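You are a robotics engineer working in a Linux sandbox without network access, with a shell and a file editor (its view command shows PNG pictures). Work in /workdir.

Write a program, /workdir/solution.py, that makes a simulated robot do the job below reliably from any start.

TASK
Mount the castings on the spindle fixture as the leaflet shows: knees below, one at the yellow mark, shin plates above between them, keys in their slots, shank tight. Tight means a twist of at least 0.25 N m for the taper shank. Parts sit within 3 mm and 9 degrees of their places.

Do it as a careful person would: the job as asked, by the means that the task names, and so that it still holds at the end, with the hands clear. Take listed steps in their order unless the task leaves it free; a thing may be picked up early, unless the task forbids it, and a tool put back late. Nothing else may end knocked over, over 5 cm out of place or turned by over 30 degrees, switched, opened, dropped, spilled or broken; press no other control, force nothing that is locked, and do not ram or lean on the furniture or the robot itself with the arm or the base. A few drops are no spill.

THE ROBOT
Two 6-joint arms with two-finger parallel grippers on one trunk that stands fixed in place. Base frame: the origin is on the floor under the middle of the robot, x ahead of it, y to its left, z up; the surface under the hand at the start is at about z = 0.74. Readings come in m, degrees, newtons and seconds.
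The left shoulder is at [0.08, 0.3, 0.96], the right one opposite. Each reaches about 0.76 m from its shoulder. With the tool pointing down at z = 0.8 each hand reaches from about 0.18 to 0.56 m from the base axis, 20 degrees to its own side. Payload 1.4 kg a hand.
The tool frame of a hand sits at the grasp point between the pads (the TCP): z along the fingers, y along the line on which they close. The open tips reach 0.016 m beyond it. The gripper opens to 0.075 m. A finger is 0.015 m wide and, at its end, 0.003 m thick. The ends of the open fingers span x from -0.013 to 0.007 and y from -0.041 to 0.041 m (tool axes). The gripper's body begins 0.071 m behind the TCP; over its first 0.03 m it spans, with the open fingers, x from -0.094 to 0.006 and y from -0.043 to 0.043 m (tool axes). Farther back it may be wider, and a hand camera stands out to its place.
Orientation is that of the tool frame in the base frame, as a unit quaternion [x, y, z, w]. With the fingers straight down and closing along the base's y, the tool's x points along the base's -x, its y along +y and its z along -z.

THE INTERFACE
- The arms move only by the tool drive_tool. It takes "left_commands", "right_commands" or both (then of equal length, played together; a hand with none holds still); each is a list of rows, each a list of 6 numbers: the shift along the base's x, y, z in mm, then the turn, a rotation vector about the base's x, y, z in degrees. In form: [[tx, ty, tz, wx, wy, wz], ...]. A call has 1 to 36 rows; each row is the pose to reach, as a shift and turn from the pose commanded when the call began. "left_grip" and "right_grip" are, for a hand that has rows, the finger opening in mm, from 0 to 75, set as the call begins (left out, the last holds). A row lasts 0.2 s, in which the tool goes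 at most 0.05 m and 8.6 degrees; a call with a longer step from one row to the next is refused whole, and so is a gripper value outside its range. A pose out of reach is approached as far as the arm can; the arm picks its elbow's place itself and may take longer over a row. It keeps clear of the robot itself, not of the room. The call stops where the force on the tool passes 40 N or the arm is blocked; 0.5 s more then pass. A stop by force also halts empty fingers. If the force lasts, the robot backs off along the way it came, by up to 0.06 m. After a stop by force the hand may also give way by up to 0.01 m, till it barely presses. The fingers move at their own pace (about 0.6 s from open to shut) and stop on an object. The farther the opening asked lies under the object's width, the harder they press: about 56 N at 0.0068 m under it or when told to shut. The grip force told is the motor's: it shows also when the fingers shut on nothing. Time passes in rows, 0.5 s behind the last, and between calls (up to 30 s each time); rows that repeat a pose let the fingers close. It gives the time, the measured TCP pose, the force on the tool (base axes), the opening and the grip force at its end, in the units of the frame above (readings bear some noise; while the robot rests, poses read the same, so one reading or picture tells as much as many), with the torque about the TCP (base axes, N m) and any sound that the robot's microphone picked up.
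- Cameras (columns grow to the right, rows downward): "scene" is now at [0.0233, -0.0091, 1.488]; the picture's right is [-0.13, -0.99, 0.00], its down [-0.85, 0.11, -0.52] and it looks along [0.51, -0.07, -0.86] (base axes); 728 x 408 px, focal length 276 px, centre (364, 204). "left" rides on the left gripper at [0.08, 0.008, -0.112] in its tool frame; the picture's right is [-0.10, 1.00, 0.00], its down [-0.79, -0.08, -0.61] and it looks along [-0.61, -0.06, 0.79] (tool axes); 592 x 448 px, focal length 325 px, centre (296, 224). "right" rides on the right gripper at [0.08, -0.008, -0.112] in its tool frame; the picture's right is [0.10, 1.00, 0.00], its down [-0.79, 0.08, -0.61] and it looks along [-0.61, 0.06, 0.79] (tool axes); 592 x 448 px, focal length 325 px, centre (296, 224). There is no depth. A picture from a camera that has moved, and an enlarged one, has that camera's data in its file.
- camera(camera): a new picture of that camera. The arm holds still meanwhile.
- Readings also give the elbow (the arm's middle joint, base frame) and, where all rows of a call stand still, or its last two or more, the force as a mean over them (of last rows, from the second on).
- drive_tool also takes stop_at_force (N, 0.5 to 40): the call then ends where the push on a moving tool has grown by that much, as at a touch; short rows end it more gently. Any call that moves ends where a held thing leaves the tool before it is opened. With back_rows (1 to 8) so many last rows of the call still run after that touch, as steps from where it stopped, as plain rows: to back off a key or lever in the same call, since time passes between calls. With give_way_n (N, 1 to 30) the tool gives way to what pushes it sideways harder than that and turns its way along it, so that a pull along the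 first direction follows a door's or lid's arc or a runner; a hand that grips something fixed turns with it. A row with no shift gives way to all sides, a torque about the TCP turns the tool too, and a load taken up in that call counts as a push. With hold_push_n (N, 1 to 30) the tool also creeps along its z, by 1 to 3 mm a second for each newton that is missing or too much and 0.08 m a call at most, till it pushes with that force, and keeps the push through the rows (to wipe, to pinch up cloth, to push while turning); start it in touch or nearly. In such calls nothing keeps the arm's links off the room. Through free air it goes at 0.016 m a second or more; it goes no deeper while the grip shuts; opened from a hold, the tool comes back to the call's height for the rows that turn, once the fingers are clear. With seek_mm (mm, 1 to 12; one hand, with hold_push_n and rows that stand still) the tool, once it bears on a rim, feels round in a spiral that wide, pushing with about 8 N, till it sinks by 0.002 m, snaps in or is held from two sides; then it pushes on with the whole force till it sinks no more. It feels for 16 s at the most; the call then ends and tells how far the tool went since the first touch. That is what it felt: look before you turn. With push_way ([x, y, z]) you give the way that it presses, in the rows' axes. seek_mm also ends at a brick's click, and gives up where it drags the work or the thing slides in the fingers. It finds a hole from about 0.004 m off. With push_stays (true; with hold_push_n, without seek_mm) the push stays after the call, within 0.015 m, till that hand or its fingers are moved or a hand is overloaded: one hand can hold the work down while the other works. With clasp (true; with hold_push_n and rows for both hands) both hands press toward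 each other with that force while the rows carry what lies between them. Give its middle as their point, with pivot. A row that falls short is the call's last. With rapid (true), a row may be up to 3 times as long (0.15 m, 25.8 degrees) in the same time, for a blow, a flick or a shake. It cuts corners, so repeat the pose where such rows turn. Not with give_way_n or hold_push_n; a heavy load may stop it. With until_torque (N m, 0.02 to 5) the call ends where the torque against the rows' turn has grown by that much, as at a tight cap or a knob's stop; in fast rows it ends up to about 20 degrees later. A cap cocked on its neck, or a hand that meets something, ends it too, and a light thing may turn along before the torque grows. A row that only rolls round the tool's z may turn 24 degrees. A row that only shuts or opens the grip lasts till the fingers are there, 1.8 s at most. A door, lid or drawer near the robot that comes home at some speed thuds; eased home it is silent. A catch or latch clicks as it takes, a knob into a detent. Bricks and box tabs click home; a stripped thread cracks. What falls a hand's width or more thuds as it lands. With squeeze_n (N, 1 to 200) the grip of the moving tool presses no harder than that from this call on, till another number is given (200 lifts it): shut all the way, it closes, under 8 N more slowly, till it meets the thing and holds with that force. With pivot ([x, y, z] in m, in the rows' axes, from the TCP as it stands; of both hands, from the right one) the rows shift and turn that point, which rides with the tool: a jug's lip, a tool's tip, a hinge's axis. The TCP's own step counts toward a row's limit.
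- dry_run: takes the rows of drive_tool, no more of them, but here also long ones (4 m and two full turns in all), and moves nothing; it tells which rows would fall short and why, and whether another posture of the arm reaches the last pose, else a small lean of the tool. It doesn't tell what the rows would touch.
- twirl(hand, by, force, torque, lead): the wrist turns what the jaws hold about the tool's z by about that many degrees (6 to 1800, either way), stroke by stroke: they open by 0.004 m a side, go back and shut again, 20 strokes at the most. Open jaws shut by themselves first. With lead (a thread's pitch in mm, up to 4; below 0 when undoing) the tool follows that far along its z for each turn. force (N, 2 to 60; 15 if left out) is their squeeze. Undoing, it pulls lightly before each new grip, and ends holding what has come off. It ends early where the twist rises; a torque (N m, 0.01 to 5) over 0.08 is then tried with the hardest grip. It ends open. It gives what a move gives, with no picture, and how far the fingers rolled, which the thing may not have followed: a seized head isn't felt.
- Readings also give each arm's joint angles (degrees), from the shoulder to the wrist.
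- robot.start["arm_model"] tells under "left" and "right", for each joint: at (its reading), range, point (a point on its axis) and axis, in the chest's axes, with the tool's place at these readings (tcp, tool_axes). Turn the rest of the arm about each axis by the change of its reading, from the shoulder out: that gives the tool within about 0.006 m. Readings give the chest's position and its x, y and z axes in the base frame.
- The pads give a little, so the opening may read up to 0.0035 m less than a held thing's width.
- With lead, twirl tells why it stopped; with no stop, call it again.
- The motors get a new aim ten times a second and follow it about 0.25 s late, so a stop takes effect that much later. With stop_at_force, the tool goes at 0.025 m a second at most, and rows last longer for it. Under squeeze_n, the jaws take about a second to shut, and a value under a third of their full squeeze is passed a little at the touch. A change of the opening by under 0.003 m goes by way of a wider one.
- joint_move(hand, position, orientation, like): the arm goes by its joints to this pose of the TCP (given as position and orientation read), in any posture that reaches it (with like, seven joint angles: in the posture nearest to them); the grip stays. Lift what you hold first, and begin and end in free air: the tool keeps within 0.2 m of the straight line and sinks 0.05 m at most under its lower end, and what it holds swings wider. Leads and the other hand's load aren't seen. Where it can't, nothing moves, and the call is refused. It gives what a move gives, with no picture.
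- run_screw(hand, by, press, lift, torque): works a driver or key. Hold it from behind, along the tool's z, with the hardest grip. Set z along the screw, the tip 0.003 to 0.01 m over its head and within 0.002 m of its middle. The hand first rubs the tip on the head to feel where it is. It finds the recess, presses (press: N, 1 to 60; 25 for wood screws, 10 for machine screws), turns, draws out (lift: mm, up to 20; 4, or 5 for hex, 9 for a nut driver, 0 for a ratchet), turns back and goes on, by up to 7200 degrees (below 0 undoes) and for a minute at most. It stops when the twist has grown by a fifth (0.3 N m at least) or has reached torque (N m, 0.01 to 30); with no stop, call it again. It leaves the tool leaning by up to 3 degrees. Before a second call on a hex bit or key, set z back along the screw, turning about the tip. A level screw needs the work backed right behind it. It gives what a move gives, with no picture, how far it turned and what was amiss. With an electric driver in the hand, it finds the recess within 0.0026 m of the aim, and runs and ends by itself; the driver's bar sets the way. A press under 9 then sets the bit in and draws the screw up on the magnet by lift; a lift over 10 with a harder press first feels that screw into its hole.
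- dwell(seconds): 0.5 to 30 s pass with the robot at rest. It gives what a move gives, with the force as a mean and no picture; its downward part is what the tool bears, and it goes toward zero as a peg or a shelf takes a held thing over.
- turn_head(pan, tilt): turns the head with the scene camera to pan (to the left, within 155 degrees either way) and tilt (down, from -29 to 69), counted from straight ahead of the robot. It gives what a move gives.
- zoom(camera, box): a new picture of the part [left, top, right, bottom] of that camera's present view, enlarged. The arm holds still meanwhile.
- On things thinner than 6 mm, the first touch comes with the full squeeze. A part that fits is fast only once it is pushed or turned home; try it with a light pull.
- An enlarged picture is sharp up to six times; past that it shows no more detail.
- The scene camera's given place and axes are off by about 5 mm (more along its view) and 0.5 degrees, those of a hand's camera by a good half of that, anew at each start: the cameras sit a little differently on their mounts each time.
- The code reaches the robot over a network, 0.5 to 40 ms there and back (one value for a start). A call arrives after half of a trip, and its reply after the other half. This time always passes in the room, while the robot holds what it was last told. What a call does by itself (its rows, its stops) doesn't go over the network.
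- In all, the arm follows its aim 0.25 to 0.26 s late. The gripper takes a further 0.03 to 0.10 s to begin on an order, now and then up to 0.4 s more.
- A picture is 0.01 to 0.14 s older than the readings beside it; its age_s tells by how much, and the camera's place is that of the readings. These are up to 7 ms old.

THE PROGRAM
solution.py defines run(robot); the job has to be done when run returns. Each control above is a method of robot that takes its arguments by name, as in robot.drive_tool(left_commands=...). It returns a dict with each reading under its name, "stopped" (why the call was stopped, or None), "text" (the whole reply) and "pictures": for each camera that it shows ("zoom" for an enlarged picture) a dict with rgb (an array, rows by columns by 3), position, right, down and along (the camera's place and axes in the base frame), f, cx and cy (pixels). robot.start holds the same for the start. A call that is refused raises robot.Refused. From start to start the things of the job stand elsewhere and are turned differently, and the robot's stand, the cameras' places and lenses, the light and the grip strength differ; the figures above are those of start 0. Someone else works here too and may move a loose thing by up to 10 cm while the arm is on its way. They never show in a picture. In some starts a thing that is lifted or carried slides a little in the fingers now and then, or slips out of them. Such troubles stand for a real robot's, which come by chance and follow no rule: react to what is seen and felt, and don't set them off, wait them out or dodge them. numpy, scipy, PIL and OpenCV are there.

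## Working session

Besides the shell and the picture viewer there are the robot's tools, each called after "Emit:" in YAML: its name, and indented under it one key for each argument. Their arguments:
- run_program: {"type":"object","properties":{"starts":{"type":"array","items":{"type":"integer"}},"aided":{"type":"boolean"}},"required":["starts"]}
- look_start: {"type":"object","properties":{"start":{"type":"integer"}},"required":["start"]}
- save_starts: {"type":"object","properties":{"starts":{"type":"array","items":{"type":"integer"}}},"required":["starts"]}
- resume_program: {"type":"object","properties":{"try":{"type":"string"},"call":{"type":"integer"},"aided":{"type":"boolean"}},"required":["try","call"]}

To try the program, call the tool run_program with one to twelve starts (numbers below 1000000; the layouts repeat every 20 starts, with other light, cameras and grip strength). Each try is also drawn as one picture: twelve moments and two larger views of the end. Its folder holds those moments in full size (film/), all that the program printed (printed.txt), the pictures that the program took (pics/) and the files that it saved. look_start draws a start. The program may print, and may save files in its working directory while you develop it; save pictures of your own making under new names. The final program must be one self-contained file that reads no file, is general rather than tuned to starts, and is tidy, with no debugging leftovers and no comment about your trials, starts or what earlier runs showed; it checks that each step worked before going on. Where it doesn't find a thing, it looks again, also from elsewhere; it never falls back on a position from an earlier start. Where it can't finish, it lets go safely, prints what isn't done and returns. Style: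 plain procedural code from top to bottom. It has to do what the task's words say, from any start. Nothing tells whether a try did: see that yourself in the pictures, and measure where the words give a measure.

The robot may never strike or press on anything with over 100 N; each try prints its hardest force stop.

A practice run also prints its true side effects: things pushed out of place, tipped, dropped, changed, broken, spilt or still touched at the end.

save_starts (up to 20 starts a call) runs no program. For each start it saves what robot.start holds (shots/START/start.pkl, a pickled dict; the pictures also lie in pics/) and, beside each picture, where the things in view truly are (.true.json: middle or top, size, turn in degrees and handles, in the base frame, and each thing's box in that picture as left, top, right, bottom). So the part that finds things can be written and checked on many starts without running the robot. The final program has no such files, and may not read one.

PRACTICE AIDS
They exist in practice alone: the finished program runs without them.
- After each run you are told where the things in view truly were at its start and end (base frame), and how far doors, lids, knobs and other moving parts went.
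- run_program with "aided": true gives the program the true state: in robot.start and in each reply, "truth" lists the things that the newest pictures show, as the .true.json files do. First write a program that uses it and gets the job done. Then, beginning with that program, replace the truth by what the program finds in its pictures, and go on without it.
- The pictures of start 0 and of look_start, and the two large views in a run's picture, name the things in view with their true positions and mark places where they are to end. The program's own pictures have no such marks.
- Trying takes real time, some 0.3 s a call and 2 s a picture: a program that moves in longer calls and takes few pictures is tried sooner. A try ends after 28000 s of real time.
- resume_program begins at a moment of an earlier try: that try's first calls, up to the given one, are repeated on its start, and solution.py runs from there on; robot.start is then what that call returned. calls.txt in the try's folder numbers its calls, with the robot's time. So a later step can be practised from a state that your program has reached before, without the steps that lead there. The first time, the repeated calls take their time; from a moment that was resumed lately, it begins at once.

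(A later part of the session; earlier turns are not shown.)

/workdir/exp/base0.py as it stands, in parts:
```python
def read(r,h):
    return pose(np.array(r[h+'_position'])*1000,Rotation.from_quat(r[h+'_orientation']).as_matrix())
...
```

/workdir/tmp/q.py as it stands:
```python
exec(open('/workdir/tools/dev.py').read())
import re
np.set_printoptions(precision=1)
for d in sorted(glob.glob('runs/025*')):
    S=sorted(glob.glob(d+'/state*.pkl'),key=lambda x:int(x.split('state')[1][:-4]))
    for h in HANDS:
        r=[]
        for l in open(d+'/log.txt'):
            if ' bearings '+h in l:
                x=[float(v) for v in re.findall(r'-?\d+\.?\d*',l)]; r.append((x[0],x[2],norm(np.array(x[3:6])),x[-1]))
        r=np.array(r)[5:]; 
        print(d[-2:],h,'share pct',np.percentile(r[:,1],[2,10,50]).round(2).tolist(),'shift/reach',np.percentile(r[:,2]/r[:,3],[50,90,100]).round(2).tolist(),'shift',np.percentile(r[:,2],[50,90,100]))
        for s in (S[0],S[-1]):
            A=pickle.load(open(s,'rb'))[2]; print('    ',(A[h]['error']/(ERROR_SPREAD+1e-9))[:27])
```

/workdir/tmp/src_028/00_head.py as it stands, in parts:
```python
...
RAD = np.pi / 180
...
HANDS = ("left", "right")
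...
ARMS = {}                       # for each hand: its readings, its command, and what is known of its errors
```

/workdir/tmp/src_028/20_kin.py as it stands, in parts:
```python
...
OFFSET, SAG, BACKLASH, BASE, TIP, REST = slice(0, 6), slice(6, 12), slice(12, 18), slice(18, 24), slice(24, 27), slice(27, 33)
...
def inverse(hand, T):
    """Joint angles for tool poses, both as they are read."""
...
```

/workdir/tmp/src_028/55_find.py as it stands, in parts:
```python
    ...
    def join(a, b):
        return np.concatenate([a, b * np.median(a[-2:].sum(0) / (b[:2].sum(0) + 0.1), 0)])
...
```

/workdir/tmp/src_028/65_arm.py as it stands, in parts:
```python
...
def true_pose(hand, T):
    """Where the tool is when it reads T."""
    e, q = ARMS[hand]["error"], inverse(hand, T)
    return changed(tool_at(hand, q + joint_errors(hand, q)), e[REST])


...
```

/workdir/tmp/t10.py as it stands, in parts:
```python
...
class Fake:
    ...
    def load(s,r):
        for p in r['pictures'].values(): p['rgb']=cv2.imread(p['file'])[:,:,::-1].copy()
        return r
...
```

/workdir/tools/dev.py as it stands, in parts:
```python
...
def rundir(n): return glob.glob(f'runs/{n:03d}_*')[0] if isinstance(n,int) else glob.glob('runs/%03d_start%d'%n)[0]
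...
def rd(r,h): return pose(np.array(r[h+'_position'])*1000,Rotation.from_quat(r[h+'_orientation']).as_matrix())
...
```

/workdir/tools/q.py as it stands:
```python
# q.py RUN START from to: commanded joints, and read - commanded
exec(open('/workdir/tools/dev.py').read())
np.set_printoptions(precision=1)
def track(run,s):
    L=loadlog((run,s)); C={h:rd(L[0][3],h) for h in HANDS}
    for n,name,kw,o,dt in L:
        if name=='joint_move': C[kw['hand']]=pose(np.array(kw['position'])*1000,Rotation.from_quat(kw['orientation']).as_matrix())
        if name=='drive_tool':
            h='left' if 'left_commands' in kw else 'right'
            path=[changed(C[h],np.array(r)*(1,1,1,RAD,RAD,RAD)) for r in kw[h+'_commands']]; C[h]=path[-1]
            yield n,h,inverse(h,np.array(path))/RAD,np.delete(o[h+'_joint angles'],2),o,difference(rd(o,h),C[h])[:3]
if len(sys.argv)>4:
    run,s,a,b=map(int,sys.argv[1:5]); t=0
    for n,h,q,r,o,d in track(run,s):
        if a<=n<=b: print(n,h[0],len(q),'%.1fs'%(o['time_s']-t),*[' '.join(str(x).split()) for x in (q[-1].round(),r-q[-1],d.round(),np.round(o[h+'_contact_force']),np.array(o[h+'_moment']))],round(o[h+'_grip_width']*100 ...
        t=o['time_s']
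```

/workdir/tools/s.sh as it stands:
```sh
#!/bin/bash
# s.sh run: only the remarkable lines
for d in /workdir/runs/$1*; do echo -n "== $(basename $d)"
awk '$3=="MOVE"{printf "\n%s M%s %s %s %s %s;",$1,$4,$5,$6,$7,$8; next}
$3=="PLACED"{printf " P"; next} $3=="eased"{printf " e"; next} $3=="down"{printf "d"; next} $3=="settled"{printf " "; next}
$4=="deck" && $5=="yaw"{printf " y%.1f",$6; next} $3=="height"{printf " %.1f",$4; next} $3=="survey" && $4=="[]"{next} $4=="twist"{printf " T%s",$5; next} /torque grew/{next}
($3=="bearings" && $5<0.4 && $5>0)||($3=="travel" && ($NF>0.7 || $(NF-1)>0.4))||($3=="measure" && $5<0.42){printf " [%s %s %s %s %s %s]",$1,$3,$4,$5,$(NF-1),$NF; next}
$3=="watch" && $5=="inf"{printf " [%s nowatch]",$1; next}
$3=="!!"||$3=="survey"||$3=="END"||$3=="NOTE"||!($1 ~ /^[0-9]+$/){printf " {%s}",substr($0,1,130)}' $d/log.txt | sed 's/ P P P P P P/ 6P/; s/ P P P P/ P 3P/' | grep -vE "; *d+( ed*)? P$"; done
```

```bash
cd /workdir; cat > tmp/t15.py <<'E'
import sys; sys.argv=sys.argv[:1]
exec(open('/workdir/tools/q.py').read())
f=lambda y:' '.join(str(y).split())
for s in (61,64,66,69,70,73,75,77,68):
    st=sorted(glob.glob(rundir((28,s))+'/state*.pkl'),key=os.path.getmtime)[-1]; ARMS.update(pickle.load(open(st,'rb'))[2]); out=[]; t=0
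    for h in HANDS: ARMS[h]['error'][REST]=0
    for n,h,q,r,o,d in track(28,s):
        T=rd(o,h); qt=inverse(h,true_pose(h,T))/RAD
        if n in (10,12,17,19): out.append('%s%.0f:%.1f(%.1fs)'%(h[0],r[2],qt[2]-r[2],o['time_s']-t))
        if q[-1,3]>70 and r[3]-q[-1,3]<-2.5 and n<592 and s!=70: print('  blocked',s,n,h,f(r),f(qt))
        t=o['time_s']
    print(s,*out,[f(ARMS[h]['error'][BASE][:3]) for h in HANDS])
E
timeout 250 python3 tmp/t15.py | head -30
```

```text
  blocked 61 558 left [ 23.3 54.7 27.8 81.3 52.3 -68.6] [ 22.3 62.5 13.8 91.1 53.2 -72.2]
61 l63:-2.5(14.0s) l90:-0.3(2.6s) r22:-8.1(5.5s) r71:-1.4(2.7s) ['[10.1 4. -5.6]', '[ 6. 0.6 -1.3]']
64 l68:-4.6(15.8s) l96:-2.4(2.8s) r19:-4.8(5.8s) r59:0.9(2.9s) ['[13.4 0.4 -1.7]', '[ 8.4 -5.5 -3.2]']
66 l16:0.1(16.0s) l71:-0.4(2.8s) r61:-5.3(5.0s) r90:-1.6(2.7s) ['[ 1. 0.1 -0.4]', '[15.4 -8. -1.4]']
  blocked 69 223 right [ 24.4 59.8 34.2 74.7 106.1 80.2] [ 22.1 71.4 13.8 88.7 104.9 80.3]
  blocked 69 574 right [ 23.6 49. 39.9 74.9 55. -82.8] [ 21. 64.1 13.8 94.4 53.8 -83.4]
  blocked 69 580 right [ 25. 52. 36.7 73.9 54.2 -75.8] [ 22.4 65.3 13.8 92.1 53. -76.6]
  blocked 69 587 right [ 20.6 51.9 39.8 74.2 45.4 -91.4] [ 18.2 67. 13.8 94.6 44.4 -92.5]
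  blocked 69 588 right [ 20.6 53.2 41.9 74. 46.2 -86. ] [ 18.2 69.2 13.8 95.2 45.4 -86.9]
  blocked 69 591 right [ 20.6 53.5 41.2 74.1 46.5 -84.4] [ 18.3 69.1 13.8 95. 45.7 -85.4]
69 l25:-11.0(16.4s) l73:-3.5(2.8s) r59:-18.8(4.8s) r92:-5.2(2.7s) ['[ 8.3 -3.6 -0.1]', '[ 37.1 -12.9 -8.3]']
70 l25:5.4(17.5s) l57:-1.1(3.1s) r71:-0.4(4.8s) r95:0.3(2.8s) ['[ 5.6 14.2 -1.1]', '[ 0.9 -1.1 1.8]']
73 l49:6.3(16.7s) l78:2.9(2.7s) r48:3.9(5.2s) r79:2.4(2.9s) ['[-15.5 -4.3 5.5]', '[-4.6 -3.4 -1.9]']
  blocked 75 289 left [ 48.2 58.3 43. 85. 99.1 -101. ] [ 48.4 60.9 39.6 88.5 102.1 -100.5]
  blocked 75 295 left [ 48.1 58.5 47. 83.1 99. -101.2] [ 48.2 61. 43.7 86.6 101.8 -100.7]
  blocked 75 297 left [ 48. 59.6 35.9 84.2 98.8 -101.1] [ 48.2 62.5 31.9 88.1 101.8 -100.7]
75 l53:-0.2(16.7s) l83:-0.1(2.7s) r52:-1.2(5.1s) r84:-0.0(2.7s) ['[ 2.9 -3. -5.9]', '[ 5.7 0.1 -7. ]']
77 l27:8.7(17.4s) l72:-0.3(2.6s) r87:2.5(4.9s) r104:2.8(2.6s) ['[-9.8 -5.3 -3. ]', '[ -7.2 -11.9 -4.5]']
68 l51:-1.8(14.6s) l83:-0.6(2.8s) r49:5.6(5.2s) r78:3.6(2.7s) ['[ 5.5 -2.1 -3.4]', '[-9.5 0.5 -1.9]']
```

```bash
cd /workdir && grep -E "MOVE" runs/028_start68/log.txt | cut -c1-90 | head -16; tools/s.sh 028_start68 | cut -c1-1500 | tail -4; for s in 73 75 77 64 66; do tools/s.sh 028_start$s | cut -c1-420; done
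```

```text
23 47 MOVE 0 deck r goal 1.84 17.8 [ 576.2 -239.7 751.6] tilt 45.0
64 128 MOVE 1 bush r goal 0.21 19 [370.7 37.4 756.8] tilt 55.0
85 168 MOVE 2 bush l goal 0.28 19 [305.9 87.7 757.2] tilt 45.01
108 211 MOVE 3 bush l goal 0.28 19 [350.2 392.3 756.9] tilt 4.77
138 262 MOVE 4 knee l stop 5.77 48.0 [546.9 278.7 780.9] tilt 0.63
160 320 MOVE 4 knee r goal 1.42 48.0 [430. 0.5 822.4] tilt 60.19
182 356 MOVE 5 knee l goal 2.31 48.0 [561.4 363.1 780.7] tilt 25.31
206 396 MOVE 6 knee l goal 0.09 50.6 [532.2 193.8 781.4] tilt 25.79
240 432 MOVE 7 spacer r goal 0.18 28 [586.7 -96.6 771.9] tilt 57.5
269 471 MOVE 8 deck r goal 1.34 17.8 [ 419.4 -455.9 751.4] tilt 45.0
299 518 MOVE 9 bush l goal 0.72 24 [424. 502.4 756.6] tilt 40.0
319 555 MOVE 10 bush r goal 5.41 19 [639.4 -10.6 756.8] tilt 57.43
342 605 MOVE 11 bush l goal 13.67 24 [615.6 86.1 756.5] tilt 45.2
358 632 MOVE 11 bush l goal 12.86 24 [617.1 86.6 756.7] tilt 45.2
390 684 MOVE 11 bush l>r stop 33.38 19 [615.6 85.1 755.6] tilt 40.0
427 745 MOVE 11 bush l>r stop 43.92 19 [615.4 85.2 755.9] tilt 15.0
634 M11 bush l>r stop 50.63; [636 bearings left 0.23 5.56 571] [636 measure bush 0.21 5.9] #102] {636 1081 NOTE failed} {643 1087 survey [('bush', 1)] #103} {652 1100 NOTE hunt bush [415.8 38.7 757. ] 0.24 [408.2 85.1 778.5] 0.07 #104} {661 1112 NOTE hunt bush [613.7 84.8 757. ] 0.75 [614.2 84.9 755.6] -1.0 #105}
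661 M11 bush l>r goal 54.11; [663 bearings left 0.16 5.6 579] [663 measure bush 0.11 7.2] #107] {663 1120 NOTE failed} {670 1126 survey [('bush', 1)] #108} {679 1139 NOTE hunt bush [416.1 -33.1 757. ] 0.24 [407. -39.4 776.4] 0.14 #109} {689 1158 NOTE hunt bush [613.7 84.8 757. ] 0.77 [614.1 84.9 755.6] -1.0 #110}
689 M11 bush l>r stop 55.65; [691 bearings left 0.23 5.55 540] [691 measure bush 0.27 ] #112] {691 1166 NOTE failed} {698 1172 survey [('bush', 1)] #113} {707 1184 NOTE hunt bush [415.5 38.9 757. ] 0.31 [423.9 48.5 749.4] 0.29 #114} {717 1206 NOTE hunt bush [519.5 -72.5 747.8] 0.28 [561.9 -70.9 749.1] -0.07 #115} {727 1224 NOTE hunt bush [613.6 84.7 757. ] 0.74 [614. 85.2 755.9] -1.0 #116}
727 M11 bush l>r goal 56.65; [729 bearings left 0.18 5.6 569] [729 measure bush 0.1 -3.5] #118] {729 1232 NOTE failed} {730 1238 END 11 real 1748.82 cpu 266.37}
== 028_start73 {9 8 survey [('knee', 1)] #1} {32 60 NOTE hunt knee [595.3 325.6 773. ] 0.63 [583. 332. 780.2] -0.86 #2}
32 M0 deck l goal 2.21; ddd eddddd eddd ed e P
75 M1 bush r goal 0.2; d ed ed ed ed e P
159 M4 knee l stop 7.61; {166 354 NOTE tray 0.47 0.75} dd P
226 M5 knee l goal 1.66; d ed edd P
250 M6 knee l>r goal 8.22; dddd e y0.2 P 3P
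295 M7 spacer r goal 2.0; {303 609 NOTE failed} [304 travel right [ 0.0 0.77] {311 623 survey [('spacer', 1)] #49} {320 635 NOTE hunt spacer [621.9 10.3 772.5] 0.63 [644.8 3.2 751.9] 0.0 #50} {320 635 NOTE no move spacer} {327 641 survey [('spacer', 1)] #52} {336 653 NOTE hunt spacer [621.8 10.6 772.5] 0.62 [644.7 3.3 753.1] 0.02 #53}
560 M14 shin l goal 0.03; dddd y0.8 6P P
630 M17 shank r goal 0.11; dd e P {652 1182 NOTE stroke right 29 70.0 -0.94} 182.5 182.1 181.4 180.8 180.1 178.5 178.9 178.4 176.6 T0.21 T0.28 T0.38 175.3 T0.28 T0.87 T0.81 176.7 6P {811 1426 END 18 real 2018.22 cpu 184.29}
== 028_start75 {9 8 survey [('knee', 1)] #1} {32 60 NOTE hunt knee [718.9 302.7 773. ] 0.57 [760.2 327.4 757.6] 0.46 #2}
89 M2 bush l goal 0.29; [91 measure bush 0.05 3.4] #12] {91 181 NOTE failed}
243 M5 knee l goal 1.25; d ed ed e P
268 M6 knee l stop 33.47; [282 measure knee 0.3 -6.5] #45] {283 554 NOTE aside True 0.32} {287 557 NOTE swung [-12.1 1.8 -2. ] 20.0 -1.98} d ed P {299 578 NOTE failed}
299 M6 knee r goal 0.08; ddd y-1.2 y-1.1 y-1.0 y-0.4 P 3P
338 M7 spacer r goal 0.01; dddddddd eddd P P
508 M12 shin r goal 0.08; {520 945 NOTE swung [-0.2 9.1 -3.2] 19.47 23.8} d ed ed P
556 M14 shin l goal 0.04; dddd y1.3 y0.9 6P P
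630 M17 shank r goal 0.09; dd e [651 bearings right 0.12 5.95 641] P {651 1146 NOTE stroke left 29 55.0 -0.82} 181.0 180.4 179.7 179.0 178.4 177.8 177.2 176.5 176.0 T0.26 T0.27 T0.27 175.9 T0.28 T0.71 T0.75 176.8 6P {808 1395 END 18 real 1971.46 cpu 172.43}
== 028_start77
23 M0 deck r goal 2.53; dddd edddddd ed ed e P
155 M4 knee r goal 0.62; dddd [177 bearings left 0.39 2.84 1000] P
223 M6 knee l goal 0.17; d ed eddd e y-2.0 y-1.9 y-0.8 P 3P
381 M11 bush l goal 0.67; d ed ed P
481 M14 shin l goal 0.03; dddd y-1.2 y-1.2 y-0.6 6P P
519 M15 collar l goal 0.07; [519 travel left [ 0.0 0.8] [519 travel left [ 0.0 0.8] [526 travel left [ 0.28 0.76] dddd P
564 M17 shank r goal 0.05; dd e P {584 1089 NOTE stroke right 34 20.0 -0.34} 182.2 181.5 180.8 180.0 179.2 178.5 177.8 T0.21 T0.37 T0.46 T0.55 177.1 6P {721 1301 END 18 real 1860.53 cpu 157.15}
== 028_start64
104 M3 bush l goal 0.29; [106 bearings left 0.28 9.21 475] [106 measure bush 0.05 2.4] #14] {106 206 NOTE failed}
187 M6 knee l goal 0.11; ddd y-0.5 P 3P
242 M8 deck r goal 1.02; [248 travel left [ 0.0 0.75] dddddd P
416 M14 shin l goal 0.07; d edd y-0.6 6P P
486 M17 shank r goal 0.0; d ed ed e P {512 895 NOTE stroke left 31 25.0 -0.42} 181.7 180.9 180.2 179.3 178.6 177.9 177.3 176.6 T0.22 176.1 T0.29 T0.4 T0.79 T1.02 176.2 6P {666 1140 END 18 real 1634.63 cpu 121.6}
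== 028_start66
23 M0 deck r goal 1.85; ddd edddddd ed ed e P
178 M4 knee r goal 1.21; d ed ed e P
232 M6 knee l goal 0.11; dd y1.2 y1.2 y1.2 y0.7 P 3P
444 M13 shin r goal 0.26; [444 travel right [517.7 0.59 0.24] dddd P
469 M14 shin l goal 0.04; dddd y-1.8 y-1.6 y-0.6 6P P
546 M17 shank l goal 0.0; dd e P {572 1041 NOTE stroke right 30 40.0 -0.64} 182.1 181.4 180.8 180.1 179.4 178.7 178.1 177.5 176.9 T0.32 T0.36 T0.63 T0.36 T0.8 T0.96 176.6 6P {721 1282 END 18 real 1789.79 cpu 143.12}
```

```bash
cd /workdir && ls && wc -l src/* && cat src/00_head.py src/10_geom.py src/20_kin.py
```

```text
__pycache__
exp
log.txt
pics
runs
shots
solution.py
src
start0
tmp
tools
   23 src/00_head.py
   65 src/10_geom.py
   80 src/20_kin.py
   51 src/30_mesh.py
  105 src/40_parts.py
   69 src/45_hand.py
  169 src/50_vision.py
  167 src/55_find.py
  180 src/60_plan.py
  208 src/65_arm.py
  255 src/70_look.py
  328 src/80_act.py
   68 src/85_screw.py
  111 src/90_main.py
 1879 total
import contextlib
import functools
import itertools

import cv2
import numpy as np
from scipy.linalg import block_diag
from scipy.spatial import cKDTree
from scipy.spatial.transform import Rotation

RAD = np.pi / 180
X, Y, Z = np.eye(3)
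HANDS = ("left", "right")
TABLE = 740.0
ORDER = ["deck", *["bush"] * 3, *["knee"] * 3, "spacer", "deck", *["bush"] * 3, *["shin"] * 3, "collar", "flange", "shank"]

PARTS = []                      # what has been found, the fixture first: each with its kind and its pose T
STACK = [None] * len(ORDER)     # for each step of the leaflet, the part that is mounted
CLUTTER = []                    # points on the other things that stand on the table
SHUNNED = []                    # the hands and grasps that have failed on the present step
ARMS = {}                       # for each hand: its readings, its command, and what is known of its errors


# ---------------------------------------------------------------- poses (4 x 4 matrices, mm)

def rot(vector):
    return cv2.Rodrigues(np.asarray(vector, float))[0]


def rotvec(R):
    return Rotation.from_matrix(R[..., :3, :3]).as_rotvec()


def pose(p=(0, 0, 0), R=None):
    T = np.eye(4)
    T[:3, 3] = p
    if R is not None:
        T[:3, :3] = R
    return T


def turn(axis, degrees, p=(0, 0, 0)):
    return pose(p, rot(np.asarray(axis) * degrees * RAD))


def inv(T):
    return pose(-T[:3, :3].T @ T[:3, 3], T[:3, :3].T)


def apply(T, points):
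    return np.asarray(points) @ T[:3, :3].T + T[:3, 3]


def shifted(T, by):
    return pose(T[:3, 3] + by, T[:3, :3])


def about(centre, change):
    """The motion that shifts the centre by change[:3] and turns about it by change[3:]."""
    R = rot(change[3:])
    return pose(centre + change[:3] - R @ centre, R)


def difference(T, start):
    """The shift and the turn that lead from the start to T."""
    return np.r_[T[:3, 3] - start[:3, 3], rotvec(T[:3, :3] @ start[:3, :3].T)]


def changed(T, change):
    return about(T[:3, 3], change) @ T


def spread(side, up, lean, twist):
    """How far a pose may be off, in mm and degrees."""
    return np.diag([side, side, up, lean * RAD, lean * RAD, twist * RAD])


def norm(v):
    return np.linalg.norm(v, axis=-1)


def unit(v):
    return v / np.maximum(norm(v), 1e-9)[..., None]


def nearest(poses, T):
    """Which of the poses is turned most like T."""
    return norm(rotvec(poses @ inv(T))).argmin()
# ---------------------------------------------------------------- the arms' kinematics

UPPER_ARM, FOREARM, FOREARM_KINK = 264.0, np.hypot(245, 60), np.arctan2(60, 245)
SHOULDER_OUT, WRIST, TOOL = 20.0, 74.0, np.array([44.0, 0.0, 166.3])
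ROOT = {"left": np.array([60.0, 300.0, 960.0]), "right": np.array([60.0, -300.0, 960.0])}
SIDE = {"left": -1, "right": 1}
LIMITS = np.array([[-148, 173], [-88, 118], [2, 175], [-88, 88], [2, 178], [-118, 118]]) * RAD

# The unknown errors of an arm: offset, sag under gravity and backlash of each joint, the pose of its base,
# the place of its tool, and a small rest that changes from pose to pose.
OFFSET, SAG, BACKLASH, BASE, TIP, REST = slice(0, 6), slice(6, 12), slice(12, 18), slice(18, 24), slice(24, 27), slice(27, 33)
ERROR_SPREAD = np.r_[np.array([0.8, 0.7, 1, 2.5, 2, 3, 0, 0.15, 0.5, 0.5, 1.2, 0.4, 0.15, 0.04, 0.03, 0.04, 0.1, 0.1]) * RAD,
                     13, 8, 4, 0.3 * RAD, 0.8 * RAD, 0, 2, 2, 2, np.diag(spread(0.9, 0.9, 0.25, 0.25))]


def links(hand, q):
    """The frames of the six joints and of the tool."""
    s = SIDE[hand]
    steps = (pose(ROOT[hand], rot(Z * s * q[0])), pose(X * SHOULDER_OUT, rot(Y * q[1])),
             pose(Z * UPPER_ARM, rot(Y * q[2])), pose((-60, 0, 245), rot(Y * q[3])),
             pose(Z * WRIST, rot(X * s * (q[4] - np.pi / 2))), pose(R=rot(Z * s * q[5])), pose(TOOL))
    return list(itertools.accumulate(steps, np.matmul))


def forward(hand, q):
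    return links(hand, q)[-1]


def inverse(hand, T):
    """Joint angles for tool poses, both as they are read."""
    s, R = SIDE[hand], T[..., :3, :3]
    w = T[..., :3, 3] - R @ TOOL - ROOT[hand]
    pan = np.arctan2(w[..., 1], w[..., 0])
    c, n = np.cos(pan)[..., None], np.sin(pan)[..., None]
    ahead, aside = c * R[..., 0, :] + n * R[..., 1, :], c * R[..., 1, :] - n * R[..., 0, :]
    pitch = np.arctan2(ahead[..., 2], R[..., 2, 2]) % (2 * np.pi)
    swing = np.arcsin(np.clip(-aside[..., 2], -1, 1))
    roll = np.arctan2(aside[..., 0], aside[..., 1])
    out = np.hypot(w[..., 0], w[..., 1]) - SHOULDER_OUT - WRIST * np.sin(pitch)
    up = w[..., 2] - WRIST * np.cos(pitch)
    bend = np.arccos(np.clip((out ** 2 + up ** 2 - UPPER_ARM ** 2 - FOREARM ** 2) / (2 * UPPER_ARM * FOREARM), -1, 1))
    lift = np.arctan2(out, up) - np.arctan2(FOREARM * np.sin(bend), UPPER_ARM + FOREARM * np.cos(bend))
    elbow = bend + FOREARM_KINK
    return np.stack([s * pan, lift, elbow, pitch - lift - elbow, np.pi / 2 + s * swing, s * roll], -1)


def base_of(hand):
    return about(ROOT[hand], ARMS[hand]["error"][BASE])


def tool_at(hand, q):
    """Where the tool truly is at these true joint angles."""
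    return base_of(hand) @ forward(hand, q) @ pose(ARMS[hand]["error"][TIP])


def posture(hand, T):
    """The true joint angles for true tool poses."""
    return inverse(hand, inv(base_of(hand)) @ T @ pose(-ARMS[hand]["error"][TIP]))


def leeway(hand, T):
    """By how many degrees the joints stay inside their range, for true tool poses."""
    q = posture(hand, T)
    read = q - ARMS[hand]["error"][OFFSET]
    margin = np.minimum(read - LIMITS[:, 0], LIMITS[:, 1] - read).min(-1)
    return np.minimum(margin / RAD - 3, ((q[..., 2] - FOREARM_KINK) / RAD - 14) / 2)


def arm_line(hand, T):
    """Points along the arm from the wrist's motor to the elbow, for tool poses."""
    q = posture(hand, T)
    pan, lift, pitch = SIDE[hand] * q[..., :1], q[..., 1:2], q[..., 1:4].sum(-1, keepdims=True)
    out = np.cos(pan) * X + np.sin(pan) * Y
    elbow = apply(base_of(hand), ROOT[hand] + out * (SHOULDER_OUT + UPPER_ARM * np.sin(lift)) + Z * UPPER_ARM * np.cos(lift))
    wrist = T[..., :3, 3] - T[..., :3, :3] @ TOOL
    hinge = wrist - WRIST * (out * np.sin(pitch) + Z * np.cos(pitch))
    motor = wrist + 42 * (Z * np.sin(pitch) - out * np.cos(pitch))
    return np.stack([motor, wrist, (wrist + hinge) / 2, *np.linspace(hinge, elbow, 7)], -2)
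```

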